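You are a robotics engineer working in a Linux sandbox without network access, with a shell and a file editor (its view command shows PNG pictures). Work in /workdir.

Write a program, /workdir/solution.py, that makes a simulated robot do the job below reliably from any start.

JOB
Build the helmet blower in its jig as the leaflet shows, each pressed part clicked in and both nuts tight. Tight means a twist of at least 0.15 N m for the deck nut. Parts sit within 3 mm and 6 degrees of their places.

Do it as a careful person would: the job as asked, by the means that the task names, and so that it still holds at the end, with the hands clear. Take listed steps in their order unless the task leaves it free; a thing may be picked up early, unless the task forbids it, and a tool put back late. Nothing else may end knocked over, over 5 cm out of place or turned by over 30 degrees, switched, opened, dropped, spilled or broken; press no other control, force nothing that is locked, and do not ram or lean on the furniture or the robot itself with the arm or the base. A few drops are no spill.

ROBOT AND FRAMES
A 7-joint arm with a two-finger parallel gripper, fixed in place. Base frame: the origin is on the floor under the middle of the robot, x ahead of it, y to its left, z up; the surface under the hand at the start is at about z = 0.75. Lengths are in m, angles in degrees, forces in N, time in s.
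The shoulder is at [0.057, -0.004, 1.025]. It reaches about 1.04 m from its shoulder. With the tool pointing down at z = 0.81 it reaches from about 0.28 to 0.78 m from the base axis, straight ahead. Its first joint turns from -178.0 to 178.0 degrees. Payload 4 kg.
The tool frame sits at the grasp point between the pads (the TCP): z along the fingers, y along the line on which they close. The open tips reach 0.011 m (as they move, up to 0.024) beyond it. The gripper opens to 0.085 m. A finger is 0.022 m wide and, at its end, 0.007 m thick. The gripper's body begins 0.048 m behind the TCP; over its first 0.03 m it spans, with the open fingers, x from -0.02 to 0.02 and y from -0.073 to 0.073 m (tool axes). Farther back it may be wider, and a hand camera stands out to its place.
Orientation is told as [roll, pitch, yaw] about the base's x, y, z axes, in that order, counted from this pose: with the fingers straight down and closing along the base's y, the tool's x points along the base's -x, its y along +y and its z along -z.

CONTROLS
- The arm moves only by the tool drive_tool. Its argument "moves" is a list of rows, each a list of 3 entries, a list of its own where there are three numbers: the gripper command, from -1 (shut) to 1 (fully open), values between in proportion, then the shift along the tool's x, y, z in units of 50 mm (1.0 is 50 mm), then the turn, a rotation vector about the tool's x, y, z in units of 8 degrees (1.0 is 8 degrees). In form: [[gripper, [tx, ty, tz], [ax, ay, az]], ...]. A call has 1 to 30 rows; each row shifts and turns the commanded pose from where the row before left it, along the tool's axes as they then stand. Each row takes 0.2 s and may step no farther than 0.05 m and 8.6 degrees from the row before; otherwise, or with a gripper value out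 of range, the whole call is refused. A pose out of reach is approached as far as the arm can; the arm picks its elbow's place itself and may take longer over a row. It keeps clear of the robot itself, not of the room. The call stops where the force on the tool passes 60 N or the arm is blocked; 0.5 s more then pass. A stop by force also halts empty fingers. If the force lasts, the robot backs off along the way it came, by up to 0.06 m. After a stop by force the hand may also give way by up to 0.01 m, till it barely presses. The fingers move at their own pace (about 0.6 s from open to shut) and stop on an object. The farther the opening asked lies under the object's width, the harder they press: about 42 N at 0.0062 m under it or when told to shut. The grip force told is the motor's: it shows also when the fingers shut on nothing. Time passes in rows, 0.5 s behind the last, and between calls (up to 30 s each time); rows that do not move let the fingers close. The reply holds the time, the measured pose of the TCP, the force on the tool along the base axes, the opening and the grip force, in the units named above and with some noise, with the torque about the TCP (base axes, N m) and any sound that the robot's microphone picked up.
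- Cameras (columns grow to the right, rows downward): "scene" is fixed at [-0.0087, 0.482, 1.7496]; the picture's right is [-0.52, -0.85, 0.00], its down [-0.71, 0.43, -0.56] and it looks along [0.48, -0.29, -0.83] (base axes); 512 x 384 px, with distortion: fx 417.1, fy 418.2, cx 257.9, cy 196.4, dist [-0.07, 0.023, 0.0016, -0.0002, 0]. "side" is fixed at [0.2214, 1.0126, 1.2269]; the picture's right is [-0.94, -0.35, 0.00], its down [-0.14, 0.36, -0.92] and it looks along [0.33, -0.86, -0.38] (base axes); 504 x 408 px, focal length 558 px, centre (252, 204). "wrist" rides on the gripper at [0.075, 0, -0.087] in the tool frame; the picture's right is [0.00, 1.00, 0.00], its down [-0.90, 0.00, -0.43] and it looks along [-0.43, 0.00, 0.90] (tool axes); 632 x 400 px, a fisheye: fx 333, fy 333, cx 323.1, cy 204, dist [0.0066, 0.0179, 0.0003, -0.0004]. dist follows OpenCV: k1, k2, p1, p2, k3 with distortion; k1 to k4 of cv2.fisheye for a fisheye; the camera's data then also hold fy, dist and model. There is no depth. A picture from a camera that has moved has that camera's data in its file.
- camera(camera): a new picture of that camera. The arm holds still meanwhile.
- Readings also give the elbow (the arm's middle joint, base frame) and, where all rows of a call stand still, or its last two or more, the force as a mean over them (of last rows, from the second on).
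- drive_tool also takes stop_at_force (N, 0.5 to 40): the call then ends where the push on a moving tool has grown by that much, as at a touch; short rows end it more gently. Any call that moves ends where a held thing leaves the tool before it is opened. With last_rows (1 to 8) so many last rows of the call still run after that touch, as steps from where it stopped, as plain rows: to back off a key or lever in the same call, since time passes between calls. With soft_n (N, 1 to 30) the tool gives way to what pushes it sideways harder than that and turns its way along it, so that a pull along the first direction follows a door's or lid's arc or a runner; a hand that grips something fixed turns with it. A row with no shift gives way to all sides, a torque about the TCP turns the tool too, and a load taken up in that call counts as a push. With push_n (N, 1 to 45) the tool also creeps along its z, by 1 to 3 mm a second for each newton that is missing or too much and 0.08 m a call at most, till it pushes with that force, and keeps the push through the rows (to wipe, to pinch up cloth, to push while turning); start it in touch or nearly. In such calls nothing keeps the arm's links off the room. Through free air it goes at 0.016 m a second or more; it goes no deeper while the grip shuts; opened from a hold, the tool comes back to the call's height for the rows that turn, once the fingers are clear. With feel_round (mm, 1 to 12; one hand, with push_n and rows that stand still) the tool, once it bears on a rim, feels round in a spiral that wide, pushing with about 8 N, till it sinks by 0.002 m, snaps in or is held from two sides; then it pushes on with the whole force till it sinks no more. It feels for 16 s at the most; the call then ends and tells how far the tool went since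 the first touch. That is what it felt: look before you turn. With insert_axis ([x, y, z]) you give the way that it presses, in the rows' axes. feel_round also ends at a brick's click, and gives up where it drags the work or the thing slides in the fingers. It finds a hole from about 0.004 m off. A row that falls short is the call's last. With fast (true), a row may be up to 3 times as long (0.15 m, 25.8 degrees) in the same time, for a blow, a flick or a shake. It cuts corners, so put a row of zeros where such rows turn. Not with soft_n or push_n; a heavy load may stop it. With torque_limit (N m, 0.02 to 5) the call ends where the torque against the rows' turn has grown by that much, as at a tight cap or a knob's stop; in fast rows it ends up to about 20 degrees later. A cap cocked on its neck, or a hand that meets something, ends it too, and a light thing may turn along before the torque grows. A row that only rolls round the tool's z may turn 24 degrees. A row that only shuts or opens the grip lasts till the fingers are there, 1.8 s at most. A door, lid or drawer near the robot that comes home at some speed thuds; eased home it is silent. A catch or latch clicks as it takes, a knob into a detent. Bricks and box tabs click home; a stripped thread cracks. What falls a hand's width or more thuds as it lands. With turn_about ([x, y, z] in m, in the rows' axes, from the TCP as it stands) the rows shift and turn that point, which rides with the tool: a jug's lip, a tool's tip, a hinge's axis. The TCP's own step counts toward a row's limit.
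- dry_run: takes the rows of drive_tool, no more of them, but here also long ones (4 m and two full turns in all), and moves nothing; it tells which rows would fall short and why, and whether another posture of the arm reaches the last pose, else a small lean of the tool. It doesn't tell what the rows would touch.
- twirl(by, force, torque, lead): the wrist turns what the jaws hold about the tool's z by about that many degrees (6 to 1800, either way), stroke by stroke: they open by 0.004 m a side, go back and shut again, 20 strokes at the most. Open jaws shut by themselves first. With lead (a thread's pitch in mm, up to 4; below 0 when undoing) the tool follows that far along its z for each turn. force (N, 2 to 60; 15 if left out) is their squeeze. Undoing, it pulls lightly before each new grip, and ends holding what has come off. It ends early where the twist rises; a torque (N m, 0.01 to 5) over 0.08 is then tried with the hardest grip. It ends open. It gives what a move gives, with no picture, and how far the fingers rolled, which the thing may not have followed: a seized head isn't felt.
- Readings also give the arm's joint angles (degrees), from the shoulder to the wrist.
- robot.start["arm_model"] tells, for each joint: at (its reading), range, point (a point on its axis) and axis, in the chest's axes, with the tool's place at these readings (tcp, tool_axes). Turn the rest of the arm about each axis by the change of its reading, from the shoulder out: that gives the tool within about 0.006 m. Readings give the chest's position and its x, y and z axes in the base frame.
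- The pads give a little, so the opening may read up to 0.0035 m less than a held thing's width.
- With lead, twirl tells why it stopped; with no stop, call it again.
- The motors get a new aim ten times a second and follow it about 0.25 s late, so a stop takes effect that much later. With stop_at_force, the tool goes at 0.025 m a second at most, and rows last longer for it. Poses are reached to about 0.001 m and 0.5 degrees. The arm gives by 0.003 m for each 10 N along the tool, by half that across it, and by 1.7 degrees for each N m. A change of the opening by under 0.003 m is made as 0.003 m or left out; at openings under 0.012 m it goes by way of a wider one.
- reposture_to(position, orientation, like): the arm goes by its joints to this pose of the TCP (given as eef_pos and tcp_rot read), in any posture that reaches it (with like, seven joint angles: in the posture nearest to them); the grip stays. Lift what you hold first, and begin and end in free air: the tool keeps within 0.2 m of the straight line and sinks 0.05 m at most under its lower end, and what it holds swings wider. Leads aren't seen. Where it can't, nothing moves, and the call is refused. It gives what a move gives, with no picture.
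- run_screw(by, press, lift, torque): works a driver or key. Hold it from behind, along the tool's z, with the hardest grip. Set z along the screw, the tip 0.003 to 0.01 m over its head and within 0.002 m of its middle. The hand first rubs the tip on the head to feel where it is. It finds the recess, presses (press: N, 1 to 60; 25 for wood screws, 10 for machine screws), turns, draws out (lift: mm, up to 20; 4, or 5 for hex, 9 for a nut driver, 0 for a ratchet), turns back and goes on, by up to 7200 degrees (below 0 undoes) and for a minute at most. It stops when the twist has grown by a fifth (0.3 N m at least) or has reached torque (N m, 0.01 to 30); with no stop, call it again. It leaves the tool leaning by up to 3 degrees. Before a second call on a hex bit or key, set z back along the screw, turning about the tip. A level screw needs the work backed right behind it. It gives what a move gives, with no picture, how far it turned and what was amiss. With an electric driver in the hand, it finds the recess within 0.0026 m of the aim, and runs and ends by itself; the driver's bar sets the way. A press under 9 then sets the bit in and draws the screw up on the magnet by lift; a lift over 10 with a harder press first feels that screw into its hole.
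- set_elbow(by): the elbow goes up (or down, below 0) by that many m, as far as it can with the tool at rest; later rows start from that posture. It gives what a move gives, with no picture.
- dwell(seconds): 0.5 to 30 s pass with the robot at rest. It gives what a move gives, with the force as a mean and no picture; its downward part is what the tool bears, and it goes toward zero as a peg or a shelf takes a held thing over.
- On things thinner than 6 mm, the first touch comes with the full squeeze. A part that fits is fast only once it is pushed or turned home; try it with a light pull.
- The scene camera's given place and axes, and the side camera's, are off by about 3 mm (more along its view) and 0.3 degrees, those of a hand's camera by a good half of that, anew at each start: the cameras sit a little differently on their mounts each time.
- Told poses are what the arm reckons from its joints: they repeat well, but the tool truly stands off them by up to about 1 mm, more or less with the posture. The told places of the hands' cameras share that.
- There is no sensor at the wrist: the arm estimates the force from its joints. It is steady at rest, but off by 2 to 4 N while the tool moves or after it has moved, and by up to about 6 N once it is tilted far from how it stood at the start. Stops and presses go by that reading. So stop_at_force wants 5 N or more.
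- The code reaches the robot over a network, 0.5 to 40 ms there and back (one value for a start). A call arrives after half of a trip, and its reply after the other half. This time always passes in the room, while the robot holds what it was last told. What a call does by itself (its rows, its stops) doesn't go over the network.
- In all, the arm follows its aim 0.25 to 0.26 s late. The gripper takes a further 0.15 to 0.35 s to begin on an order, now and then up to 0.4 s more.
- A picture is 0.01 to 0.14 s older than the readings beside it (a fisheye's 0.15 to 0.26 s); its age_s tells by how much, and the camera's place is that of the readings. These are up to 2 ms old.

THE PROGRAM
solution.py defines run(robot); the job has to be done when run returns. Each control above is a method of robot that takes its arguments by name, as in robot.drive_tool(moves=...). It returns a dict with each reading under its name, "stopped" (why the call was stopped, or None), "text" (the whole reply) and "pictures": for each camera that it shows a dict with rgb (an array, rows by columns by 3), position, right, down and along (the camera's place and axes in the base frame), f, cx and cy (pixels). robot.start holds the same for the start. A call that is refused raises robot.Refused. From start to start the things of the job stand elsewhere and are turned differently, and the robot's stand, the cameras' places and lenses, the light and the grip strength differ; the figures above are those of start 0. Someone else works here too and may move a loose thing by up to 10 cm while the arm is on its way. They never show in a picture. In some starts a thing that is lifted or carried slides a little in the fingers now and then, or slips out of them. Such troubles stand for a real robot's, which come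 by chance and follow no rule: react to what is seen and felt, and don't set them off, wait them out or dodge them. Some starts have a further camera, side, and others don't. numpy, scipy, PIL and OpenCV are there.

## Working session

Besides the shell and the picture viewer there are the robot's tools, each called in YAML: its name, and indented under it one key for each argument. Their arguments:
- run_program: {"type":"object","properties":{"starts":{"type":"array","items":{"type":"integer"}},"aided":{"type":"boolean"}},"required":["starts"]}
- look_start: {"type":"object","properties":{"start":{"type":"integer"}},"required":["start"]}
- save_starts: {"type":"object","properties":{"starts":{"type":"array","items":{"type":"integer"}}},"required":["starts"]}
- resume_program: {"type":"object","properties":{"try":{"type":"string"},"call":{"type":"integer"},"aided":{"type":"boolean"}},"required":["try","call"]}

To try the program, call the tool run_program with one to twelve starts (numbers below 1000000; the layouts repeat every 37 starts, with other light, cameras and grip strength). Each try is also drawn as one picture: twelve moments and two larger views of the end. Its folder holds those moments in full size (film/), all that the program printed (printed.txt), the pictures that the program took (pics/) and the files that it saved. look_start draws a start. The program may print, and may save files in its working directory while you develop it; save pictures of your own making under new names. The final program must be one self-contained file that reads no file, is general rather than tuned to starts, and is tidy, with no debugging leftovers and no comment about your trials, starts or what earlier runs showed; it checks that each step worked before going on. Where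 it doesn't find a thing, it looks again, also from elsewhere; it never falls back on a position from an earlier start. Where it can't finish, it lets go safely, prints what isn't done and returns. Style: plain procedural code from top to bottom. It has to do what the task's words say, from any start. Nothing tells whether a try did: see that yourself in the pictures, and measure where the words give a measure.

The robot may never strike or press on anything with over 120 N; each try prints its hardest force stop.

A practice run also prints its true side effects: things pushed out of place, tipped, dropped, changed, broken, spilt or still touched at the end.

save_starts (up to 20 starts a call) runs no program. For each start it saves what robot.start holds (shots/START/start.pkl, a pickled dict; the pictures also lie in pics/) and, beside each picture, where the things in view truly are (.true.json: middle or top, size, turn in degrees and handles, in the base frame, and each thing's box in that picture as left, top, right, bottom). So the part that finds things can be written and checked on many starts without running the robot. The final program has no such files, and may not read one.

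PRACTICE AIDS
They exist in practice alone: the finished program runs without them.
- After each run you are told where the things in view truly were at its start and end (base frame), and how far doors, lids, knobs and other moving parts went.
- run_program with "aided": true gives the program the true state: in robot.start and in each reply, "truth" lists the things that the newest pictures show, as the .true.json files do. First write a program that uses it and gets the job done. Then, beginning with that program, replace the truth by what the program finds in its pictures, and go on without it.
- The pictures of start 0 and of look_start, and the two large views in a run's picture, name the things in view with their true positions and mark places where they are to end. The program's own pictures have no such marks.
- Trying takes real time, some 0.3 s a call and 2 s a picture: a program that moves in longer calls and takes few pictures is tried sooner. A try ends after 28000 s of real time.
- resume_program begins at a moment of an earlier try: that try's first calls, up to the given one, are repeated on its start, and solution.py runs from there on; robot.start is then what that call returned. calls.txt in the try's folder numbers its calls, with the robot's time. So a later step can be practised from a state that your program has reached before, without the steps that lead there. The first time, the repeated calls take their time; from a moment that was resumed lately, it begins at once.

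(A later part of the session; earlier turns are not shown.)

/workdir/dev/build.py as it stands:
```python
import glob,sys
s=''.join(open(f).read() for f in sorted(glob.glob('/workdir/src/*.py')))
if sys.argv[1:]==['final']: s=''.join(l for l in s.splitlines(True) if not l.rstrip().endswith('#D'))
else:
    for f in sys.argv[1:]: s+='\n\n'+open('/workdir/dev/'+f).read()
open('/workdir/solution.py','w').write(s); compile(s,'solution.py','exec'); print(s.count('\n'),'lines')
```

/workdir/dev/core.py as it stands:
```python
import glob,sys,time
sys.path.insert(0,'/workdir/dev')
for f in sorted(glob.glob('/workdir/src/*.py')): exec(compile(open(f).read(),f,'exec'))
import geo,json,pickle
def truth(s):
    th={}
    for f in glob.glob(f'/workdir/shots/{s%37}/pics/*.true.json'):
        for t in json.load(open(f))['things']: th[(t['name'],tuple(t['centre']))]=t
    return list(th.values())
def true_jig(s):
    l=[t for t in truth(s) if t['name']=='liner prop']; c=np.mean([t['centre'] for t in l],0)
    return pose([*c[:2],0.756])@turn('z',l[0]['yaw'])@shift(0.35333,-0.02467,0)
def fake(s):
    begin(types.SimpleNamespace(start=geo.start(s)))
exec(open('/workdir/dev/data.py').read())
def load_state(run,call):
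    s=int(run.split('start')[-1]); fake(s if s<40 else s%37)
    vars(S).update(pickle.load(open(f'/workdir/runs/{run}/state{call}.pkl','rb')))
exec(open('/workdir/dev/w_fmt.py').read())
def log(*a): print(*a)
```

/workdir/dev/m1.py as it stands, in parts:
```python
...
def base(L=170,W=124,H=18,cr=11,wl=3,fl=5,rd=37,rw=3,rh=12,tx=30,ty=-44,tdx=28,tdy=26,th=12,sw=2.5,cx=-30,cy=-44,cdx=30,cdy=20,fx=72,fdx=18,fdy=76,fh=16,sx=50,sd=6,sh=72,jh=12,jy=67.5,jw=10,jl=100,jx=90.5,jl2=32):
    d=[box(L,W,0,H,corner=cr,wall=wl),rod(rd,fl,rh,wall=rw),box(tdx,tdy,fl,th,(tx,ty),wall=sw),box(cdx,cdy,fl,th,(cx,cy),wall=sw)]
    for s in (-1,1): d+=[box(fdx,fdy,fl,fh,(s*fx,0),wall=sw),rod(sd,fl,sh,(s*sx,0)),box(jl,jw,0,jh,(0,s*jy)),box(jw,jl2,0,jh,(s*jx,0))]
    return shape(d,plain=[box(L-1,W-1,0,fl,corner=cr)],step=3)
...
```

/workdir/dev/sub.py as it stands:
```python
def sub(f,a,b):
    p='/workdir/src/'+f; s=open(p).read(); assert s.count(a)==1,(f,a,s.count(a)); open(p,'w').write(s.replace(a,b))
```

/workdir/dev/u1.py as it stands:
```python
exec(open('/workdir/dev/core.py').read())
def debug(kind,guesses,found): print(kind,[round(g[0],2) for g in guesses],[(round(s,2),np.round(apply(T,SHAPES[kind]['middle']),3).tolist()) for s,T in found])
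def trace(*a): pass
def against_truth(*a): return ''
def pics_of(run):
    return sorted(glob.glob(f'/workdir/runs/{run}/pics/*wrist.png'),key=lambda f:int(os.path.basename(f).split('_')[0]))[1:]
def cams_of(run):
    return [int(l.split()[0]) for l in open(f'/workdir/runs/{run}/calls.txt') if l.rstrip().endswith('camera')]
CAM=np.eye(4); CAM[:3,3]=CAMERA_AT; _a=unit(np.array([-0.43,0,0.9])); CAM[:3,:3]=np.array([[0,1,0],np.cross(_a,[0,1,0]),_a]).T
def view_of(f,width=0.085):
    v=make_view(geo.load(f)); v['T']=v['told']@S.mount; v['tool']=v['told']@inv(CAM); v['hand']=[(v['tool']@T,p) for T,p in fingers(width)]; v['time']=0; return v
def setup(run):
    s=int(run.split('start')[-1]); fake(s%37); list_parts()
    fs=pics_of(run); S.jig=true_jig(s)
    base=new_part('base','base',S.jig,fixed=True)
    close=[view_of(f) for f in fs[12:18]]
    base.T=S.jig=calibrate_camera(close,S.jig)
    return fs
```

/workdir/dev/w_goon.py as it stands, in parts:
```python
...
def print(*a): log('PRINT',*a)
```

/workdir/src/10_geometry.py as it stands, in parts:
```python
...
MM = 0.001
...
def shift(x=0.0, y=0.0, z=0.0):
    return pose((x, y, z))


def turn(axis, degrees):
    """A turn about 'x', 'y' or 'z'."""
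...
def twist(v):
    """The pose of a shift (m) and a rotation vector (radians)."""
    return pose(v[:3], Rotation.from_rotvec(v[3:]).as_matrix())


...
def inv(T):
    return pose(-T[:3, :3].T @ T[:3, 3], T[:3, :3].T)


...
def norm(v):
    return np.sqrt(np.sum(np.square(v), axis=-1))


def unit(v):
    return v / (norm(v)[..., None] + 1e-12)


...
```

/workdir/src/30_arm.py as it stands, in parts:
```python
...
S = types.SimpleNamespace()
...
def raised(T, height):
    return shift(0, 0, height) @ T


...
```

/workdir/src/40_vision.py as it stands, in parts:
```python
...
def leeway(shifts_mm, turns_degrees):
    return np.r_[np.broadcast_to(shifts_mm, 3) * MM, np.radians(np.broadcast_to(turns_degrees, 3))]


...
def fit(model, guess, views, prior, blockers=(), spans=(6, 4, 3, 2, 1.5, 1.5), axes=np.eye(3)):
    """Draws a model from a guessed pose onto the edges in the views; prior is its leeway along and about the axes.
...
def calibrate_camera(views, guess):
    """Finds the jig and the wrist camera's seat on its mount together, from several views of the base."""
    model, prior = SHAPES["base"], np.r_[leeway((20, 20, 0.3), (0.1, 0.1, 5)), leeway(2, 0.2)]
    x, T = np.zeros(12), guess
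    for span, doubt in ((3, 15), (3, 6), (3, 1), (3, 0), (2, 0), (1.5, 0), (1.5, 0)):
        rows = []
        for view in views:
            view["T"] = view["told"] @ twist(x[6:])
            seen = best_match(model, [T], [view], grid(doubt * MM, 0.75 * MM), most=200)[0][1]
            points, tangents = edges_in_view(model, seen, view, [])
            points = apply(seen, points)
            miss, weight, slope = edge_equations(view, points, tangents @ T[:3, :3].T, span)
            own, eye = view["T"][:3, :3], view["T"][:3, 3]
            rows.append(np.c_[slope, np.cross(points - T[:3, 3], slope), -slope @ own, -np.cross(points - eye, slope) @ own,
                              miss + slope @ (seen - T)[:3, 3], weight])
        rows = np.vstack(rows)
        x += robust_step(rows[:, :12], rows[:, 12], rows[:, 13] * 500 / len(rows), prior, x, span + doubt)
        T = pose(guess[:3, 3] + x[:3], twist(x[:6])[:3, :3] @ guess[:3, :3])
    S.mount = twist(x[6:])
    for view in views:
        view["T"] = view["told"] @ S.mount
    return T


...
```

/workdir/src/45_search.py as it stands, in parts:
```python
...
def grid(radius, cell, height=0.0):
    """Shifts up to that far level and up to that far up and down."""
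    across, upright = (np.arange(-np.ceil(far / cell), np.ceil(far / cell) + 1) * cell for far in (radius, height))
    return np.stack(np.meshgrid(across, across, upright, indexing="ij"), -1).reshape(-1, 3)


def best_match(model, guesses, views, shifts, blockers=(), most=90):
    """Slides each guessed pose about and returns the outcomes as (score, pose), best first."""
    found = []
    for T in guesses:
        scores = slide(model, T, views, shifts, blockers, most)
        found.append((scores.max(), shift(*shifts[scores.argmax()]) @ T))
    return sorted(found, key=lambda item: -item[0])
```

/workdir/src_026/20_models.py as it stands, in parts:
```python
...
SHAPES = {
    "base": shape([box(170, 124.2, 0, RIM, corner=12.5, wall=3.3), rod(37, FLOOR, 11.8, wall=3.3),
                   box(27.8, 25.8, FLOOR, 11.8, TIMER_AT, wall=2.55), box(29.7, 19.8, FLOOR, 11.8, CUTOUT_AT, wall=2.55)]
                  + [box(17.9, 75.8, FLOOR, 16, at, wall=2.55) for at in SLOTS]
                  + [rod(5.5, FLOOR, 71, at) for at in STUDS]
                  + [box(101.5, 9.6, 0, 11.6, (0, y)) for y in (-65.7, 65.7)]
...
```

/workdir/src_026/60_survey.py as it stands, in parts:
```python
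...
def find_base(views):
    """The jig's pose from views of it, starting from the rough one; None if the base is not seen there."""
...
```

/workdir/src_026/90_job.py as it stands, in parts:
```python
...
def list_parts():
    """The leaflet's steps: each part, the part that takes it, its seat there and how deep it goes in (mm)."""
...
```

```bash
cd /workdir && ls runs | cut -c1-3 | uniq -c | tr '\n' ';'; cat > dev/u4.py <<'EOF'
exec(open('/workdir/dev/u1.py').read())
rng=np.random.default_rng(int(sys.argv[1]))
for run in sorted(os.path.basename(d) for pat in sys.argv[2:] for d in glob.glob('/workdir/runs/'+pat)):
    s=int(run.split('start')[-1]); fake(s%37); list_parts(); fs=pics_of(run); J=true_jig(s)
    out=[]
    for E in (np.eye(4),twist(np.r_[unit(rng.normal(size=3))*0.0055,np.radians(0.4)*unit(rng.normal(size=3))])):
        S.jig=J@shift(*rng.normal(size=2)*0.008)@turn('z',rng.normal()); S.mount=np.eye(4)
        vs=[view_of(f) for f in fs[:18]]
        for v in vs: v['T']=v['told']=v['told']@E
        g=find_base(vs[:12])
        if g is None: out.append('NO BASE'); continue
        T=calibrate_camera(vs[12:],g)
        r=[fit(SHAPES['base'],T,[v],leeway((3,3,0.1),(0.01,0.01,1))) for v in vs[12:]]
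        out.append(f"{min(sh for _,sh in r):.2f} {max(norm((Tv-T)[:3,3]) for Tv,_ in r)/MM:.1f} {np.round((inv(J)@T)[:3,3]/MM,1)} {np.round((E@S.mount)[:3,3]/MM,1)}")
    print(run,*out,sep=' | ',flush=True)
EOF
(python3 dev/u4.py 1 '026*' '024*' > tmp/u4a.txt 2>&1 &  python3 dev/u4.py 2 '025*' '022*' > tmp/u4b.txt 2>&1; wait); cat tmp/u4a.txt tmp/u4b.txt
```

```text
      1 003;      1 004;      1 005;      4 006;      3 007;     12 008;      2 009;      1 010;     12 011;     12 012;     12 013;     12 014;     12 015;     12 016;      1 017;      8 018;      2 019;      1 020;      6 021;     12 022;      1 023;     12 024;     12 025;     12 026;024_start222 | 0.77 0.6 [ 0.5 -1.   0.4] [0.9 0.  1.2] | 0.77 0.6 [ 0.5 -1.   0.4] [ 0.7 -0.2  1.2]
024_start223 | 0.76 0.3 [0.1 0.4 0.3] [ 1.5 -0.9  2.6] | 0.76 0.3 [0.1 0.4 0.3] [ 0.9 -0.2  2.4]
024_start224 | 0.75 0.2 [-0.9 -0.6  0.1] [-0.2 -0.6  0.5] | 0.74 0.2 [-0.9 -0.6  0. ] [-0.8 -1.6  0.6]
024_start225 | 0.74 0.3 [ 0.3 -0.6  0.2] [ 1.  -0.6 -1.1] | 0.73 0.3 [ 0.2 -0.6  0.2] [ 1.4 -1.  -1. ]
024_start226 | 0.68 0.3 [-0.5  0.1  0.3] [-0.8 -2.  -0.7] | 0.67 0.3 [-0.5  0.1  0.3] [-1.1 -2.2 -0.6]
024_start227 | 0.76 0.2 [ 0.6 -0.6  0.2] [-1.2 -0.1 -1.4] | 0.76 0.2 [ 0.6 -0.6  0.3] [-1.4 -0.6 -1.4]
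024_start228 | 0.76 0.3 [ 0.1 -0.7  0.3] [1.8 0.2 3.2] | 0.75 0.3 [ 0.1 -0.7  0.4] [1.5 0.9 3.1]
024_start245 | 0.68 0.3 [-0.1 -0.   0.3] [0.1 0.5 1.7] | 0.68 0.2 [-0.1 -0.   0.4] [-0.   0.7  1.6]
024_start246 | 0.64 0.4 [ 0.3 -0.6  0.3] [1.1 0.  1.2] | 0.64 0.4 [ 0.3 -0.6  0.4] [1.7 0.4 1. ]
024_start247 | 0.76 0.2 [-1.1  0.5  0.2] [0.8 0.  0.9] | 0.76 0.2 [-1.1  0.5  0.2] [1.7 0.2 0.9]
024_start249 | 0.74 0.3 [-0.4 -0.9  0.1] [ 1.7 -1.3  0.7] | 0.74 0.3 [-0.4 -0.9  0.1] [ 1.  -1.3  0.6]
024_start250 | 0.66 0.3 [-0.4 -0.5  0.3] [-0.4  0.1  1.4] | 0.65 0.3 [-0.4 -0.5  0.3] [-0.7 -0.2  1.4]
026_start266 | 0.76 0.6 [1.4 0.5 0.4] [ 0.5 -0.7 -0.6] | 0.76 0.6 [1.4 0.5 0.4] [ 0.5 -0.7 -0.6]
026_start269 | 0.75 0.3 [ 0.7 -0.9  0.1] [3.6 0.7 3.4] | 0.75 0.2 [ 0.7 -0.9  0.1] [2.5 0.8 3.3]
026_start270 | 0.67 0.2 [-0.4  0.6  0.1] [ 0.7 -2.1  0.8] | 0.68 0.2 [-0.4  0.6  0.1] [ 0.5 -1.7  0.7]
026_start273 | 0.73 0.7 [-2.4 -0.9  0.1] [0.7 0.7 1.1] | 0.73 0.7 [-2.4 -0.9  0.2] [0.6 1.7 0.8]
026_start274 | 0.65 0.7 [ 0.3  0.1 -0. ] [-0.5  1.   1. ] | 0.63 0.7 [ 0.3  0.1 -0.1] [-0.9 -0.5  1.2]
026_start275 | 0.77 0.4 [ 0.3 -0.7  0.3] [1.6 0.5 0.9] | 0.77 0.4 [ 0.3 -0.7  0.3] [1.7 1.2 0.7]
026_start276 | 0.72 0.1 [-0.6  0.5  0.1] [0.6 0.1 0.9] | 0.73 0.1 [-0.6  0.5  0.1] [ 0.7 -0.   0.8]
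026_start277 | 0.64 0.3 [ 0.5 -1.   0. ] [-0.1 -0.2  1.2] | 0.64 0.3 [ 0.5 -1.   0. ] [-0.5 -0.3  1.3]
026_start279 | 0.63 0.4 [-0.5 -0.4  0.1] [0.3 1.1 2.2] | 0.62 0.4 [-0.5 -0.4  0.1] [-0.3  0.   2.5]
026_start280 | 0.71 0.5 [1.1 0.8 0.4] [-0.2  0.5  4.1] | 0.70 0.5 [1.1 0.8 0.3] [ 0.7 -0.3  4.3]
026_start288 | 0.74 0.8 [0.6 0.3 0.4] [ 0.2 -0.7  5.3] | 0.74 0.7 [0.6 0.3 0.3] [-0.6 -1.2  5.4]
026_start294 | 0.74 0.5 [0.5 1.1 0.3] [ 1.  -0.6  1.3] | 0.74 0.5 [0.5 1.1 0.4] [ 0.5 -0.1  1.1]
022_start184 | 0.78 0.4 [-0.3 -1.1 -0.1] [-0.5  0.3  0. ] | 0.77 0.4 [-0.3 -1.1 -0.1] [-0.7 -0.6  0.1]
022_start192 | 0.77 0.2 [-0.4  0.2  0.2] [ 1.2 -0.8  1.7] | 0.77 0.2 [-0.4  0.2  0.1] [ 0.3 -1.3  1.9]
022_start195 | 0.64 0.2 [0.2 0.7 0.2] [-0.9  2.2  3.4] | 0.63 0.2 [0.2 0.7 0.2] [-0.6  1.8  3.5]
022_start196 | 0.78 0.2 [-0.5  0.4  0.3] [-2.3 -0.8  1.5] | 0.78 0.1 [-0.5  0.4  0.4] [-2.2 -0.6  1.3]
022_start199 | 0.77 0.4 [-1.  -0.1  0.3] [ 0.3 -1.5  1.4] | 0.77 0.4 [-1.  -0.1  0.2] [ 0.  -1.9  1.5]
022_start200 | 0.65 0.5 [-0.5  1.1  0.3] [0.6 0.5 2. ] | 0.64 0.4 [-0.5  1.1  0.3] [0.4 0.3 2. ]
022_start201 | 0.78 0.4 [ 0.3 -0.4  0.4] [0.2 0.5 2.6] | 0.78 0.4 [ 0.3 -0.4  0.4] [0.3 0.3 2.6]
022_start202 | 0.75 0.4 [-0.6 -0.1  0.1] [1.4 1.3 0.6] | 0.75 0.4 [-0.6 -0.1  0.2] [0.3 1.4 0.5]
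022_start203 | 0.70 0.3 [-1.   0.3  0.2] [-1.5 -0.3  1.2] | 0.69 0.3 [-1.   0.3  0.2] [-0.9 -0.9  1.2]
022_start205 | 0.78 0.2 [ 0.8 -0.3  0.3] [0.8 0.1 2.3] | 0.78 0.2 [ 0.8 -0.3  0.2] [ 0.8 -0.4  2.5]
022_start206 | 0.77 0.3 [-0.4 -0.6  0. ] [0.1 0.3 0.3] | 0.77 0.3 [-0.4 -0.5  0.1] [-1.   0.8  0.2]
022_start214 | 0.63 0.3 [-0.3  0.2 -0.2] [-0.6  0.7 -1.6] | 0.63 0.3 [-0.3  0.2 -0.2] [-1.1  0.2 -1.5]
025_start230 | 0.77 0.3 [1.1 0.1 0.2] [-0.3 -1.1 -0.8] | 0.77 0.3 [1.1 0.1 0.2] [-0.4 -0.2 -1.1]
025_start231 | 0.72 0.2 [ 0.3 -1.  -0. ] [ 0.9  0.3 -1.5] | 0.71 0.2 [ 0.3 -1.  -0. ] [ 1.7  0.6 -1.5]
025_start234 | 0.78 0.2 [0.4 0.5 0.3] [-1.7  0.2  6.4] | 0.33 1.8 [1.4 0.3 0.2] [-1.4  2.5 -0.4]
025_start235 | 0.72 0.3 [-0.2 -0.6  0. ] [-2.5  0.1 -4.6] | 0.72 0.2 [-0.2 -0.6  0. ] [-1.9 -0.2 -4.6]
025_start241 | 0.75 0.4 [ 2.1 -1.2  0.3] [-1.1  1.3 -0.1] | 0.75 0.4 [ 2.1 -1.2  0.2] [-1.4  1.6 -0. ]
025_start244 | 0.68 0.3 [-0.4  0.6  0.3] [2.  0.5 0.2] | 0.68 0.3 [-0.4  0.6  0.4] [ 2.5 -0.1  0.2]
025_start248 | 0.74 0.4 [0.3 1.6 0.2] [ 1.7 -0.  -0.8] | 0.74 0.4 [0.3 1.6 0.2] [ 0.8 -0.2 -0.7]
025_start252 | 0.67 0.3 [ 0.6 -0.1  0.3] [-1.1 -0.1  0.3] | 0.67 0.3 [ 0.6 -0.1  0.3] [-1.2  0.4  0.2]
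025_start253 | 0.68 0.2 [-0.2  0.9  0.3] [ 0.3 -0.7  1.3] | 0.68 0.2 [-0.2  0.9  0.3] [-1.  -0.4  1.3]
025_start254 | 0.70 0.3 [1.1 0.5 0.2] [ 0.6  1.6 -0.7] | 0.69 0.3 [1.1 0.5 0.2] [-0.5  1.  -0.6]
025_start255 | 0.66 1.0 [ 0.9 -1.8  0.3] [ 0.1 -1.4 -0.7] | 0.64 0.9 [ 0.9 -1.8  0.3] [ 0.6 -2.5 -0.4]
025_start256 | 0.62 0.4 [1.5 0.8 0.1] [-0.5  0.7  1.4] | 0.62 0.4 [1.5 0.8 0. ] [0.6 0.7 1.5]
```

```bash
cd /workdir && cat > /tmp/e.py <<'EOF'
exec(open('dev/sub.py').read())
sub('40_vision.py', '''            seen = best_match(model, [T], [view], grid(doubt * MM, 0.75 * MM), most=200)[0][1]
''', '''            heights = [raised(T, rise * MM) for rise in range(-doubt, doubt + 1, 3)]
            seen = best_match(model, heights, [view], grid(doubt * MM, 0.75 * MM), most=200)[0][1]
''')
sub('40_vision.py','((3, 15), (3, 6), (3, 1), (3, 0), (2, 0), (1.5, 0), (1.5, 0))','((3, 12), (3, 6), (3, 3), (3, 0), (2, 0), (1.5, 0), (1.5, 0))')
sub('40_vision.py','''    """Finds the jig and the wrist camera's seat on its mount together, from several views of the base."""''','''    """Finds the jig and the wrist camera's seat on its mount together, from several views of the base.
    While the two are in doubt by some millimetres, the base is searched for in each view by itself."""''')
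EOF
python3 /tmp/e.py; (python3 dev/u4.py 1 '026*' '024*' '016*' > tmp/u4a.txt 2>&1 &  python3 dev/u4.py 2 '025*' '022*' '015*' > tmp/u4b.txt 2>&1; wait); cat tmp/u4a.txt tmp/u4b.txt | awk -F'|' '{split($2,a," "); split($3,b," "); if (a[1]<0.6 || b[1]<0.6 || a[2]>0.7 || b[2]>0.7 || $0 ~ /NO|Err|234|269/) print; n++} END {print n}'
```

```text
016_start137 | 0.77 1.0 [1.  0.3 0.4] [ 1.  -0.1  2.6] | 0.77 1.0 [1.  0.3 0.4] [ 0.6 -0.3  2.6]
026_start269 | 0.76 0.3 [ 0.7 -0.9  0.1] [3.6 0.7 3.4] | 0.75 0.2 [ 0.7 -0.9  0.1] [ 3.  -0.   3.4]
026_start273 | 0.73 0.7 [-2.4 -0.9  0.1] [0.7 0.7 1.1] | 0.73 0.8 [-2.4 -0.9  0.2] [1.3 0.2 1.1]
026_start288 | 0.74 0.8 [0.6 0.3 0.4] [ 0.2 -0.7  5.3] | 0.74 0.8 [0.6 0.3 0.4] [ 1.1 -0.3  5.1]
015_start123 | 0.70 1.1 [-0.5 -0.6  0.2] [ 0.2  0.  -0.5] | 0.71 1.1 [-0.5 -0.5  0.1] [-0.3 -0.5 -0.3]
025_start234 | 0.78 0.2 [0.4 0.5 0.3] [-1.7  0.2  6.4] | 0.78 0.2 [0.4 0.5 0.4] [-1.3  0.2  6.3]
025_start255 | 0.66 1.0 [ 0.9 -1.9  0.3] [ 0.1 -1.4 -0.7] | 0.60 1.0 [ 0.8 -1.9  0.4] [-0.8 -0.5 -1.1]
72
```

View /workdir/runs/026_start277/film.png

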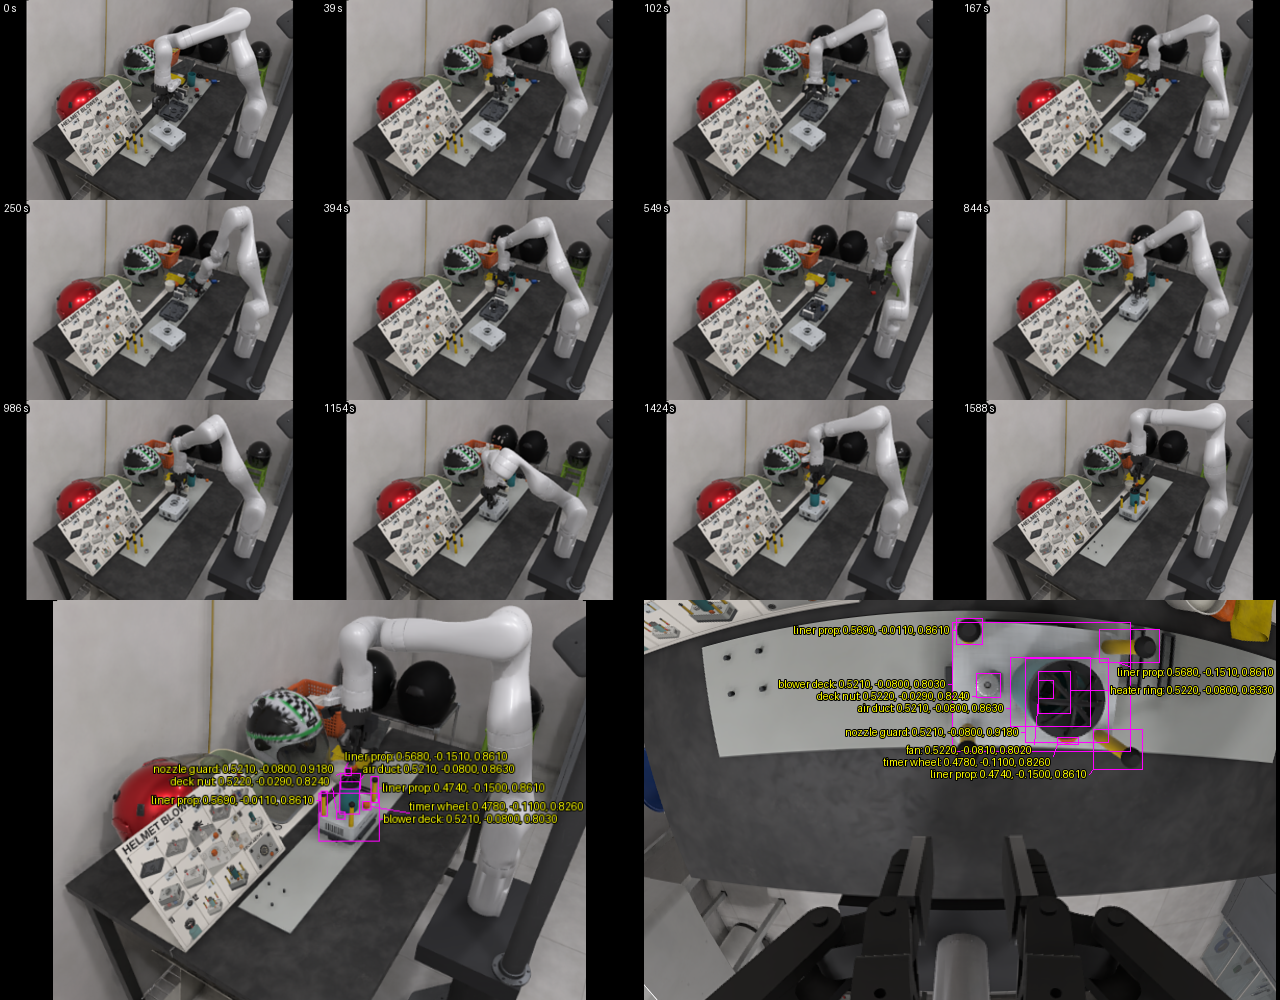

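```bash
cd /workdir; cat dev/w_log.py dev/w_goon.py dev/lg.sh; for s in 277 294; do grep -n -v "drive_tool$\|camera$" runs/026_start$s/calls.txt | tr '\n' ';'; echo; done
```

```text
# dev wrapper: logs calls and prints to log.txt, keeps the pose and opening of each look
import sys, time, pickle, traceback, builtins
np.set_printoptions(precision=2, suppress=True, linewidth=200)
_run=run
class Spy:
    def __init__(s,r): s.r=r; s.start=r.start; s.Refused=r.Refused; s.n=0; s.looks=[]; s.f=open('calls_full.txt','w'); s.truth=r.start.get('truth')
    def __getattr__(s,name):
        def call(**kw):
            r=getattr(s.r,name)(**kw); s.n+=1
            if 'truth' in r: s.truth=r['truth']
            k={a:(b if a!='moves' else len(b)) for a,b in kw.items()}
            known=('t','eef_pos','tcp_rot','ft_force','wrist_torque','gripper_width','grip_force','joint angles')
            extra=[l for l in r.get('text','').split('\n') if l.split(':')[0] not in known+('elbow','chest position','chest axes',"joints allow a turn about the tool's z of")]
            s.f.write(f"{s.n} {name} {k} "+' '.join(str(r[a]) for a in known if a in r)+' | '+' ; '.join(extra)[:500]+'\n'); s.f.flush()
            if name=='camera' and kw['camera']=='wrist':
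                s.looks.append(dict(call=s.n,time=S.reply['t'],tool=S.tool,width=S.width,mount=S.mount,jig=S.jig,hold=S.hold,held=S.held and S.held.name,parts=[dict(vars(p)) for p in S.parts],truth=s.truth)); pickle.dump(s.looks,open('looks.pkl','wb'))
            return r
        return call
def log(*a): builtins.print(f"[{S.robot.n} {S.reply['t']:.0f}s {time.time()-T0:.0f}r]",*a,file=LOG,flush=True)
def run(robot):
    global LOG,T0
    T0=time.time(); LOG=open('log.txt','w')
    try: _run(Spy(robot))
    except BaseException: traceback.print_exc(file=LOG); LOG.flush(); builtins.print(traceback.format_exc()[-400:])
builtins_print=print
def print(*a): log('PRINT',*a)
#!/bin/bash
# lg.sh run pattern
egrep "$2" /workdir/runs/$1/log.txt | sed "s/'chest position[^']*',\? \?//; s/'chest axes[^']*',\? \?//; s/np.float64//g; s/; the commanded pose is now the measured one//; s/it sank and bears again, or is held from two sides/SANK/; s/the tool went since the first touch/went/" | cut -c1-${3:-260}
2:2 9.9 s reposture_to;
2:2 9.8 s reposture_to;
```

```bash
cd /workdir && python3 dev/build.py w_fmt.py w_log.py w_goon.py
```

```text
2245 lines
```

run_program:
  starts: [277,294,274,270,269,288]
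  aided: true

```text
start 277: the program ran to its end; ended at 1204 s after 667 calls; force stops 0; side effects: none; picture: runs/027_start277/film.png
truly, at the start (base frame, m): air filter middle [0.562, -0.215, 0.78], turned -90.0 degrees; air filter middle [0.562, -0.26, 0.78], turned -90.0 degrees; blower deck middle [0.445, 0.135, 0.785], turned -11.0 degrees; heater ring middle [0.562, -0.32, 0.771], turned -90.0 degrees; fan motor middle [0.477, -0.22, 0.777], turned -90.0 degrees; fan middle [0.459, -0.297, 0.767], turned 175.0 degrees; thermal cutout middle [0.496, -0.357, 0.763], turned -138.0 degrees; timer middle [0.423, -0.523, 0.762], turned -40.0 degrees; deck nut middle [0.486, 0.276, 0.762], turned 8.0 degrees; deck nut middle [0.442, 0.293, 0.762], turned 113.0 degrees; air duct middle [0.562, -0.4, 0.801], turned -90.0 degrees; nozzle guard middle [0.551, -0.53, 0.773], turned 34.0 degrees; timer wheel middle [0.481, -0.503, 0.763], turned 126.0 degrees; liner prop middle [0.53, 0.255, 0.798], turned -90.0 degrees; liner prop middle [0.58, 0.255, 0.798], turned -90.0 degrees; liner prop middle [0.53, 0.31, 0.798], turned -90.0 degrees
truly, at the end (base frame, m): air filter middle [0.522, -0.152, 0.784], turned -90.0 degrees; air filter middle [0.522, -0.01, 0.784], turned -90.0 degrees; blower deck middle [0.522, -0.08, 0.803], turned -90.0 degrees; heater ring middle [0.521, -0.08, 0.833], turned -60.0 degrees; fan motor middle [0.522, -0.08, 0.781], turned -90.0 degrees; fan middle [0.522, -0.08, 0.802], turned -163.0 degrees; thermal cutout middle [0.478, -0.05, 0.774], turned -90.0 degrees; timer middle [0.478, -0.11, 0.794], turned 90.0 degrees; deck nut middle [0.523, -0.028, 0.824], turned -79.0 degrees; deck nut middle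 [0.522, -0.132, 0.824], turned 12.0 degrees; air duct middle [0.522, -0.08, 0.863], turned -60.0 degrees; nozzle guard middle [0.522, -0.08, 0.918], turned 113.0 degrees; timer wheel middle [0.478, -0.11, 0.826], turned 170.0 degrees; liner prop middle [0.568, -0.15, 0.861], turned -135.0 degrees; liner prop middle [0.474, -0.149, 0.861], turned -135.0 degrees; liner prop middle [0.569, -0.01, 0.861], turned -121.0 degrees

start 294: the program ran to its end; ended at 1439 s after 791 calls; force stops 0; side effects: none; picture: runs/027_start294/film.png
truly, at the start (base frame, m): air filter middle [0.477, -0.199, 0.78], turned 91.0 degrees; air filter middle [0.562, -0.21, 0.78], turned -90.0 degrees; blower deck middle [0.498, 0.17, 0.785], turned 25.0 degrees; heater ring middle [0.562, -0.27, 0.771], turned -90.0 degrees; fan motor middle [0.484, -0.145, 0.771], turned -4.0 degrees; fan middle [0.48, -0.246, 0.767], turned -90.0 degrees; thermal cutout middle [0.475, -0.358, 0.763], turned 8.0 degrees; timer middle [0.532, -0.405, 0.766], turned 177.0 degrees; deck nut middle [0.429, 0.025, 0.759], turned 173.0 degrees; deck nut middle [0.566, 0.423, 0.756], turned -59.0 degrees; air duct middle [0.562, -0.35, 0.801], turned -90.0 degrees; nozzle guard middle [0.56, -0.477, 0.773], turned 71.0 degrees; timer wheel middle [0.434, -0.474, 0.761], turned 174.0 degrees; liner prop middle [0.53, 0.305, 0.798], turned -90.0 degrees; liner prop middle [0.58, 0.305, 0.798], turned -90.0 degrees; liner prop middle [0.53, 0.36, 0.798], turned -90.0 degrees
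truly, at the end (base frame, m): air filter middle [0.522, -0.102, 0.784], turned 89.0 degrees; air filter middle [0.523, 0.04, 0.784], turned 90.0 degrees; blower deck middle [0.522, -0.03, 0.803], turned -90.0 degrees; heater ring middle [0.522, -0.031, 0.833], turned -46.0 degrees; fan motor middle [0.522, -0.031, 0.781], turned 119.0 degrees; fan middle [0.522, -0.031, 0.802], turned -59.0 degrees; thermal cutout middle [0.478, 0.0, 0.774], turned 89.0 degrees; timer middle [0.478, -0.06, 0.795], turned -91.0 degrees; deck nut middle [0.522, -0.083, 0.824], turned 99.0 degrees; deck nut middle [0.522, 0.021, 0.824], turned -124.0 degrees; air duct middle [0.522, -0.03, 0.863], turned -61.0 degrees; nozzle guard middle [0.522, -0.03, 0.918], turned 165.0 degrees; timer wheel middle [0.478, -0.06, 0.826], turned -64.0 degrees; liner prop middle [0.569, -0.101, 0.861], turned -136.0 degrees; liner prop middle [0.475, -0.1, 0.861], turned -138.0 degrees; liner prop middle [0.569, 0.039, 0.861], turned -135.0 degrees

start 274: the program ran to its end; ended at 1887 s after 1000 calls; force stops 0; side effects: none; picture: runs/027_start274/film.png
truly, at the start (base frame, m): air filter middle [0.352, -0.514, 0.78], turned -135.0 degrees; air filter middle [0.32, -0.546, 0.78], turned -135.0 degrees; blower deck middle [0.496, -0.186, 0.785], turned -79.0 degrees; heater ring middle [0.267, -0.589, 0.771], turned 42.0 degrees; fan motor middle [0.288, -0.457, 0.777], turned -135.0 degrees; fan middle [0.237, -0.513, 0.767], turned -135.0 degrees; thermal cutout middle [0.186, -0.546, 0.763], turned -7.0 degrees; timer middle [0.146, -0.599, 0.79], turned -135.0 degrees; deck nut middle [0.691, -0.025, 0.756], turned -81.0 degrees; deck nut middle [0.752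, -0.106, 0.762], turned -62.0 degrees; air duct middle [0.207, -0.638, 0.784], turned 134.0 degrees; nozzle guard middle [0.097, -0.698, 0.773], turned -47.0 degrees; timer wheel middle [0.098, -0.614, 0.763], turned -104.0 degrees; liner prop middle [0.661, -0.159, 0.798], turned -135.0 degrees; liner prop middle [0.697, -0.194, 0.798], turned -135.0 degrees; liner prop middle [0.7, -0.12, 0.798], turned -135.0 degrees
truly, at the end (base frame, m): air filter middle [0.369, -0.441, 0.784], turned -135.0 degrees; air filter middle [0.47, -0.341, 0.784], turned 45.0 degrees; blower deck middle [0.42, -0.39, 0.803], turned -135.0 degrees; heater ring middle [0.42, -0.391, 0.833], turned 45.0 degrees; fan motor middle [0.419, -0.391, 0.781], turned -150.0 degrees; fan middle [0.419, -0.391, 0.802], turned -105.0 degrees; thermal cutout middle [0.409, -0.338, 0.774], turned 45.0 degrees; timer middle [0.367, -0.38, 0.794], turned -135.0 degrees; deck nut middle [0.382, -0.427, 0.824], turned 126.0 degrees; deck nut middle [0.456, -0.354, 0.824], turned -83.0 degrees; air duct middle [0.42, -0.39, 0.863], turned -71.0 degrees; nozzle guard middle [0.42, -0.39, 0.918], turned 75.0 degrees; timer wheel middle [0.367, -0.381, 0.826], turned -60.0 degrees; liner prop middle [0.403, -0.473, 0.861], turned 179.0 degrees; liner prop middle [0.337, -0.406, 0.861], turned 180.0 degrees; liner prop middle [0.502, -0.374, 0.861], turned -165.0 degrees

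start 270: the program ran to its end; ended at 1380 s after 738 calls; force stops 0; side effects: none; picture: runs/027_start270/film.png
truly, at the start (base frame, m): air filter middle [0.544, -0.197, 0.78], turned 88.0 degrees; air filter middle [0.562, -0.26, 0.78], turned -90.0 degrees; blower deck middle [0.522, 0.133, 0.785], turned -90.0 degrees; heater ring middle [0.562, -0.32, 0.771], turned -90.0 degrees; fan motor middle [0.481, -0.209, 0.771], turned 7.0 degrees; fan middle [0.48, -0.296, 0.767], turned -90.0 degrees; thermal cutout middle [0.477, -0.365, 0.77], turned -90.0 degrees; timer middle [0.461, -0.463, 0.766], turned 25.0 degrees; deck nut middle [0.427, 0.255, 0.756], turned 179.0 degrees; deck nut middle [0.471, 0.357, 0.762], turned 14.0 degrees; air duct middle [0.534, -0.389, 0.784], turned 173.0 degrees; nozzle guard middle [0.521, -0.478, 0.774], turned -179.0 degrees; timer wheel middle [0.462, -0.515, 0.763], turned -123.0 degrees; liner prop middle [0.53, 0.255, 0.798], turned -90.0 degrees; liner prop middle [0.58, 0.255, 0.798], turned -90.0 degrees; liner prop middle [0.53, 0.31, 0.798], turned -90.0 degrees
truly, at the end (base frame, m): air filter middle [0.523, -0.152, 0.784], turned 90.0 degrees; air filter middle [0.523, -0.01, 0.784], turned -90.0 degrees; blower deck middle [0.522, -0.08, 0.803], turned -90.0 degrees; heater ring middle [0.522, -0.08, 0.833], turned -50.0 degrees; fan motor middle [0.523, -0.08, 0.781], turned -179.0 degrees; fan middle [0.523, -0.081, 0.802], turned -75.0 degrees; thermal cutout middle [0.479, -0.05, 0.774], turned -91.0 degrees; timer middle [0.478, -0.11, 0.794], turned 90.0 degrees; deck nut middle [0.522, -0.132, 0.824], turned 118.0 degrees; deck nut middle [0.523, -0.028,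 0.824], turned -64.0 degrees; air duct middle [0.522, -0.08, 0.863], turned 32.0 degrees; nozzle guard middle [0.522, -0.08, 0.918], turned -180.0 degrees; timer wheel middle [0.478, -0.11, 0.826], turned -77.0 degrees; liner prop middle [0.569, -0.15, 0.861], turned -140.0 degrees; liner prop middle [0.475, -0.15, 0.861], turned -136.0 degrees; liner prop middle [0.569, -0.01, 0.861], turned -122.0 degrees

start 269: the program ran to its end; ended at 763 s after 588 calls; force stops 0; side effects: blower fuse is still touched; picture: runs/027_start269/film.png
truly, at the start (base frame, m): air filter middle [0.423, -0.623, 0.756], turned -27.0 degrees; air filter middle [0.284, -0.652, 0.78], turned -135.0 degrees; blower deck middle [0.534, -0.346, 0.785], turned -135.0 degrees; heater ring middle [0.274, -0.699, 0.771], turned 50.0 degrees; fan motor middle [0.253, -0.564, 0.777], turned -135.0 degrees; fan middle [0.201, -0.619, 0.767], turned -135.0 degrees; thermal cutout middle [0.162, -0.706, 0.763], turned -31.0 degrees; timer middle [0.03, -0.719, 0.766], turned -150.0 degrees; deck nut middle [0.47, -0.277, 0.756], turned -164.0 degrees; deck nut middle [0.6, -0.211, 0.762], turned 104.0 degrees; air duct middle [0.221, -0.733, 0.784], turned 40.0 degrees; nozzle guard middle [0.136, -0.769, 0.774], turned -50.0 degrees; timer wheel middle [0.115, -0.698, 0.763], turned -54.0 degrees; liner prop middle [0.626, -0.265, 0.798], turned -135.0 degrees; liner prop middle [0.661, -0.3, 0.798], turned -135.0 degrees; liner prop middle [0.665, -0.226, 0.798], turned -135.0 degrees
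truly, at the end (base frame, m): air filter middle [0.433, -0.447, 0.784], turned -135.0 degrees; air filter middle [0.333, -0.547, 0.784], turned -135.0 degrees; blower deck middle [0.534, -0.346, 0.785], turned -135.0 degrees; heater ring middle [0.274, -0.699, 0.771], turned 50.0 degrees; fan motor middle [0.383, -0.497, 0.781], turned -135.0 degrees; fan middle [0.383, -0.498, 0.802], turned -119.0 degrees; thermal cutout middle [0.029, -0.518, 0.995], turned 89.0 degrees; timer middle [0.331, -0.487, 0.794], turned -135.0 degrees; deck nut middle [0.47, -0.277, 0.756], turned -164.0 degrees; deck nut middle [0.6, -0.211, 0.762], turned 104.0 degrees; air duct middle [0.137, -0.502, 0.795], turned -135.0 degrees; nozzle guard middle [0.136, -0.769, 0.774], turned -50.0 degrees; timer wheel middle [0.115, -0.698, 0.763], turned -54.0 degrees; liner prop middle [0.626, -0.265, 0.798], turned -135.0 degrees; liner prop middle [0.661, -0.3, 0.798], turned -135.0 degrees; liner prop middle [0.665, -0.226, 0.798], turned -135.0 degrees

start 288: the program ran to its end; ended at 1779 s after 970 calls; force stops 0; side effects: none; picture: runs/027_start288/film.png
truly, at the start (base frame, m): air filter middle [0.214, -0.708, 0.78], turned -134.0 degrees; air filter middle [0.284, -0.652, 0.78], turned -135.0 degrees; blower deck middle [0.463, -0.278, 0.785], turned 100.0 degrees; heater ring middle [0.235, -0.663, 0.771], turned 129.0 degrees; fan motor middle [0.489, -0.557, 0.765], turned -120.0 degrees; fan middle [0.236, -0.565, 0.767], turned -62.0 degrees; thermal cutout middle [0.193, -0.631, 0.763], turned -141.0 degrees; timer middle [0.098, -0.683, 0.766], turned -141.0 degrees; deck nut middle [0.566, -0.381, 0.762], turned 16.0 degrees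; deck nut middle [0.52, -0.45, 0.762], turned -1.0 degrees; air duct middle [0.173, -0.749, 0.784], turned 60.0 degrees; nozzle guard middle [0.057, -0.812, 0.772], turned -25.0 degrees; timer wheel middle [0.047, -0.698, 0.757], turned -166.0 degrees; liner prop middle [0.626, -0.265, 0.798], turned -135.0 degrees; liner prop middle [0.661, -0.3, 0.798], turned -135.0 degrees; liner prop middle [0.665, -0.226, 0.798], turned -135.0 degrees
truly, at the end (base frame, m): air filter middle [0.433, -0.447, 0.784], turned -135.0 degrees; air filter middle [0.333, -0.547, 0.784], turned -135.0 degrees; blower deck middle [0.383, -0.496, 0.803], turned -135.0 degrees; heater ring middle [0.383, -0.496, 0.833], turned 144.0 degrees; fan motor middle [0.383, -0.497, 0.781], turned -160.0 degrees; fan middle [0.384, -0.498, 0.802], turned -53.0 degrees; thermal cutout middle [0.374, -0.445, 0.774], turned 45.0 degrees; timer middle [0.331, -0.487, 0.794], turned -135.0 degrees; deck nut middle [0.347, -0.534, 0.824], turned -34.0 degrees; deck nut middle [0.42, -0.46, 0.824], turned -78.0 degrees; air duct middle [0.383, -0.496, 0.863], turned -72.0 degrees; nozzle guard middle [0.383, -0.496, 0.918], turned -30.0 degrees; timer wheel middle [0.331, -0.487, 0.826], turned -166.0 degrees; liner prop middle [0.367, -0.579, 0.861], turned -165.0 degrees; liner prop middle [0.301, -0.512, 0.861], turned -164.0 degrees; liner prop middle [0.466, -0.48, 0.861], turned -165.0 degrees
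```

```bash
cd /workdir; cp solution_026.py /tmp/sol026.py; python3 dev/build.py final; for s in 277 294 274 270 269 288; do echo == $s; bash dev/lg.sh 027_start$s "TROUBLE|STUCK|FINISHED|Trace|JUDGED" 200 | uniq -f4 -c | head -12; done; bash dev/lg.sh 027_start269 "." 230 | awk '/plan cutout/{f=1} f' | head -50
```

```text
2160 lines
== 277
      1 [667 1204s 2447r] FINISHED []
== 294
      1 [260 491s 953r] TROUBLE the arm did not get where it was sent stopped in row 6: the held thing left the tool
      1 [335 632s 1233r] TROUBLE the arm did not get where it was sent stopped in row 8: the held thing left the tool
      1 [791 1439s 3006r] FINISHED []
== 274
      1 [490 918s 1982r] TROUBLE the arm did not get where it was sent stopped in row 6: the held thing left the tool
      1 [612 1148s 2453r] TROUBLE the guard does not go in None
      1 [665 1250s 2729r] JUDGED inverted 0.01 T(-1.2,-2.2,-0.9 z[0.819, 0.909] tilt180 yaw2.0)
      1 [712 1348s 2899r] TROUBLE the arm did not get where it was sent stopped in row 15: the held thing left the tool
      1 [797 1507s 3226r] JUDGED inverted -0.24 T(-0.0,-0.8,-0.9 z[0.819, 0.909] tilt180 yaw-112.0)
      1 [1000 1887s 3983r] FINISHED []
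== 270
      1 [579 1077s 2353r] JUDGED upright 1.36 T(-0.8,1.6,-0.5 z[0.819, 0.909] tilt0 yaw32.0)
      1 [738 1380s 3063r] FINISHED []
== 269
      1 [297 570s 1078r] TROUBLE the cutout is taken to be upside down, as there was no click None
     16 [335 638s 1178r] TROUBLE the arm did not get where it was sent None
      1 [455 742s 1438r] STUCK the cutout could not be fitted
      1 [480 763s 1489r] FINISHED ['cutout', 'deck', 'right nut', 'left nut', 'timer wheel', 'heater ring', 'duct', 'guard', 'prop 1', 'prop 2', 'prop 3', 'prop 4']
== 288
      1 [299 554s 983r] TROUBLE the cutout is taken to be upside down, as there was no click None
      1 [748 1380s 2625r] JUDGED inverted 0.16 T(-0.7,0.2,0.5 z[0.819, 0.909] tilt180 yaw-131.0)
      1 [970 1779s 3412r] FINISHED []
[214 398s 795r] plan cutout None
[219 424s 825r] measure 0.51(279.7,8.3,28.3 yaw87.9 tilt90.8) 0.60(279.7,8.5,28.5 yaw87.7 tilt90.0)
[219 424s 825r] inspect duct 0.6 (279.7,8.5,28.5 yaw87.7 tilt90.0) moved [0.5 0.5 -0.2 0.2 -0.6 -0.0] T(-0.6,0.6,0.7 z[0.748, 0.819] tilt89 yaw40.0)
[219 424s 828r] plan neighbour duct bench c2.4 w57 tipz62.0 m5/5 lean42/48 wrist31/-68 to(180.0,-170.0,-6.0 yaw-104.8 tilt0.0)
[221 431s 837r] hover 0.59 [0.3 -0.0 0.1 -0.0 -0.3 -0.0] T(-0.7,0.7,0.7 z[0.748, 0.819] tilt89 yaw40.0)
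[224 436s 845r] grip 55.2 of 57.0 35.2 [-0.0 -0.2 1.0 -0.0 -0.1 0.0]
[228 447s 868r] put 0.1 [0.7, -0.2, -0.5] True T(-2.2,-0.3,0.3 z[0.75, 0.84] tilt0 yaw-135.0)
[236 461s 887r] measure 0.02(301.8,-13.5,6.9 yaw13.5 tilt88.7) 0.03(302.2,-14.1,6.8 yaw14.0 tilt90.0)
[236 461s 887r] inspect cutout 0.03 (302.2,-14.1,6.8 yaw14.0 tilt90.0) moved [-6.0 0.0 9.8 0.0 -0.1 0.0] T(-59.1,-80.9,0.1 z[0.756, 0.77] tilt90 yaw-34.0)
[239 466s 894r] revisit 15.3
[241 468s 898r] revisit 17.1
[243 470s 902r] revisit 18.8
[245 472s 905r] revisit 20.7
[247 474s 908r] revisit 22.3
[249 476s 912r] revisit 24.2
[249 476s 914r] find cutout 0.69/0.67(203.5,-30.3,7.1 yaw11.1 tilt90.2)
[254 487s 934r] measure 0.63(203.0,-30.6,7.8 yaw11.4 tilt91.7) 0.74(203.2,-30.6,6.8 yaw11.3 tilt90.0)
[254 487s 934r] inspect cutout 0.74 (203.2,-30.6,6.8 yaw11.3 tilt90.0) moved [-0.2 -0.3 -0.4 -0.2 0.2 0.4] T(-1.1,1.0,0.1 z[0.756, 0.77] tilt90 yaw-34.0)
[254 487s 936r] plan cutout bench c4.6 w24 tipz16.0 m5/5 lean21/69 wrist132/27 to(300.0,-230.0,-6.0 yaw155.1 tilt0.0)
[257 498s 950r] hover 0.69 [-0.3 0.0 -0.2 0.0 -0.4 0.0] T(-0.8,0.7,0.1 z[0.756, 0.77] tilt90 yaw-34.0)
[260 503s 956r] grip 24.0 of 24.0 44.3 [-0.6 0.0 -0.7 -0.2 0.2 -0.0]
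[264 514s 975r] put 0.1 [-1.2, -1.0, 3.2] True T(-0.6,0.6,0.1 z[0.75, 0.778] tilt180 yaw-158.0)
[271 527s 992r] measure 0.55(300.8,-230.7,-5.6 yaw157.1 tilt0.4) 0.65(300.6,-230.7,-6.0 yaw157.0 tilt0.0)
[271 527s 992r] inspect cutout 0.65 (300.6,-230.7,-6.0 yaw157.0 tilt0.0) moved [-0.9 0.4 0.0 -0.0 0.0 1.9] T(-1.6,0.6,0.1 z[0.75, 0.778] tilt180 yaw-158.0)
[271 527s 992r] plan cutout seat c0.9 w24 tipz17.0 m5/5 lean0/0 wrist28/10
[273 532s 999r] hover 0.79 [0.4 0.2 -0.0 -0.0 0.0 0.1] T(-1.2,0.9,0.1 z[0.75, 0.778] tilt180 yaw-158.0)
[276 536s 1003r] grip 24.0 of 24.0 36.6 [0.3 -0.0 0.4 0.2 -0.0 0.1]
[281 543s 1015r] host 0.6 [0.3 0.5 0.1 0.0 -0.0 0.1] 0.4
[282 544s 1017r] lined [-0.2 0.0 -0.0 -0.1 0.1 -0.3] T(-0.6,0.9,0.4 z[0.773, 0.801] tilt180 yaw-135.0)
[283 547s 1024r] entered -0.0 of 8.0 [0.1 -0.1 0.0 -0.1 0.1 -0.3] [2.0, -0.9, 2.4] 0 T(-0.3,0.8,0.1 z[0.76, 0.788] tilt180 yaw-135.0)
[284 548s 1029r] pressed 0 -0.1 [0.2 0.0 0.1 0.1 0.1 -0.4] [-1.6, 2.7, 17.9] 0 T(-1.2,0.7,0.0 z[0.76, 0.788] tilt180 yaw-135.0)
[290 559s 1049r] touched -0.6 [-0.8, 0.6, 0.6]
[291 560s 1054r] poked 28 -0.6 [0.4 -0.1 0.6 -0.1 0.2 -0.0] [-2.0, 2.2, 6.5] False 0 [] T(-1.2,0.7,0.1 z[0.76, 0.788] tilt180 yaw-135.0)
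[295 568s 1072r] touched -0.6 [0.0, 2.0, 5.9]
[296 569s 1076r] poked 40 -0.7 [-0.4 -0.0 0.7 -0.1 0.2 -0.0] [-0.5, 2.7, 11.7] False 0 [] T(-1.2,0.7,0.1 z[0.76, 0.788] tilt180 yaw-135.0)
[297 570s 1078r] PRINT Trying again: the cutout is taken to be upside down, as there was no click
[297 570s 1078r] TROUBLE the cutout is taken to be upside down, as there was no click None
[306 583s 1094r] measure 0.52(-29.9,-43.4,32.3 yaw0.3 tilt179.9) 0.60(-29.8,-43.3,31.7 yaw0.3 tilt180.0)
[306 583s 1094r] inspect cutout 0.6 (-29.8,-43.3,31.7 yaw0.3 tilt180.0) moved [-0.1 0.1 -0.0 -0.1 -0.1 0.1] T(-1.2,0.9,0.1 z[0.76, 0.788] tilt180 yaw-135.0)
[306 583s 1097r] plan cutout bench c1.8 w24 tipz16.0 m5/5 lean0/0 wrist10/6 to(300.0,-230.0,21.7 yaw-44.9 tilt180.0)
[308 591s 1105r] hover 0.57 [0.4 -0.0 -0.0 0.0 0.0 -0.1] T(-1.4,0.6,0.1 z[0.76, 0.788] tilt180 yaw-135.0)
[311 595s 1112r] grip 24.0 of 24.0 44.3 [-0.2 0.1 0.1 0.3 0.1 -0.2]
[315 604s 1125r] put -0.1 [1.4, -0.2, 2.0] True T(0.4,1.6,0.1 z[0.75, 0.778] tilt180 yaw180.0)
[322 613s 1141r] measure 0.51(300.8,-230.4,21.7 yaw-45.1 tilt179.8) 0.62(300.8,-230.5,21.7 yaw-45.0 tilt180.0)
[322 613s 1141r] inspect cutout 0.62 (300.8,-230.5,21.7 yaw-45.0 tilt180.0) moved [0.9 -0.3 0.0 0.0 -0.0 0.2] T(-0.5,1.3,0.1 z[0.75, 0.778] tilt180 yaw180.0)
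[322 613s 1142r] plan cutout bench c3.6 w14 tipz12.0 m5/5 lean62/28 wrist98/-24 to(313.4,-226.4,5.7 yaw-164.9 tilt90.0)
[325 622s 1154r] hover 0.74 [0.0 -0.4 -0.0 0.0 -0.0 -0.7] T(-0.5,0.9,0.1 z[0.75, 0.778] tilt180 yaw180.0)
[328 626s 1159r] grip 13.9 of 14.0 33.5 [-0.5 -0.3 0.1 -0.2 -0.0 0.0]
[331 634s 1172r] miss [-0.7 0.9 1.7 0.9 0.1 -2.1] [1.7, -0.1, 0.3]
[333 636s 1175r] miss [-0.8 0.8 1.6 0.5 0.4 -1.9] [1.8, 0.2, 0.0]
```

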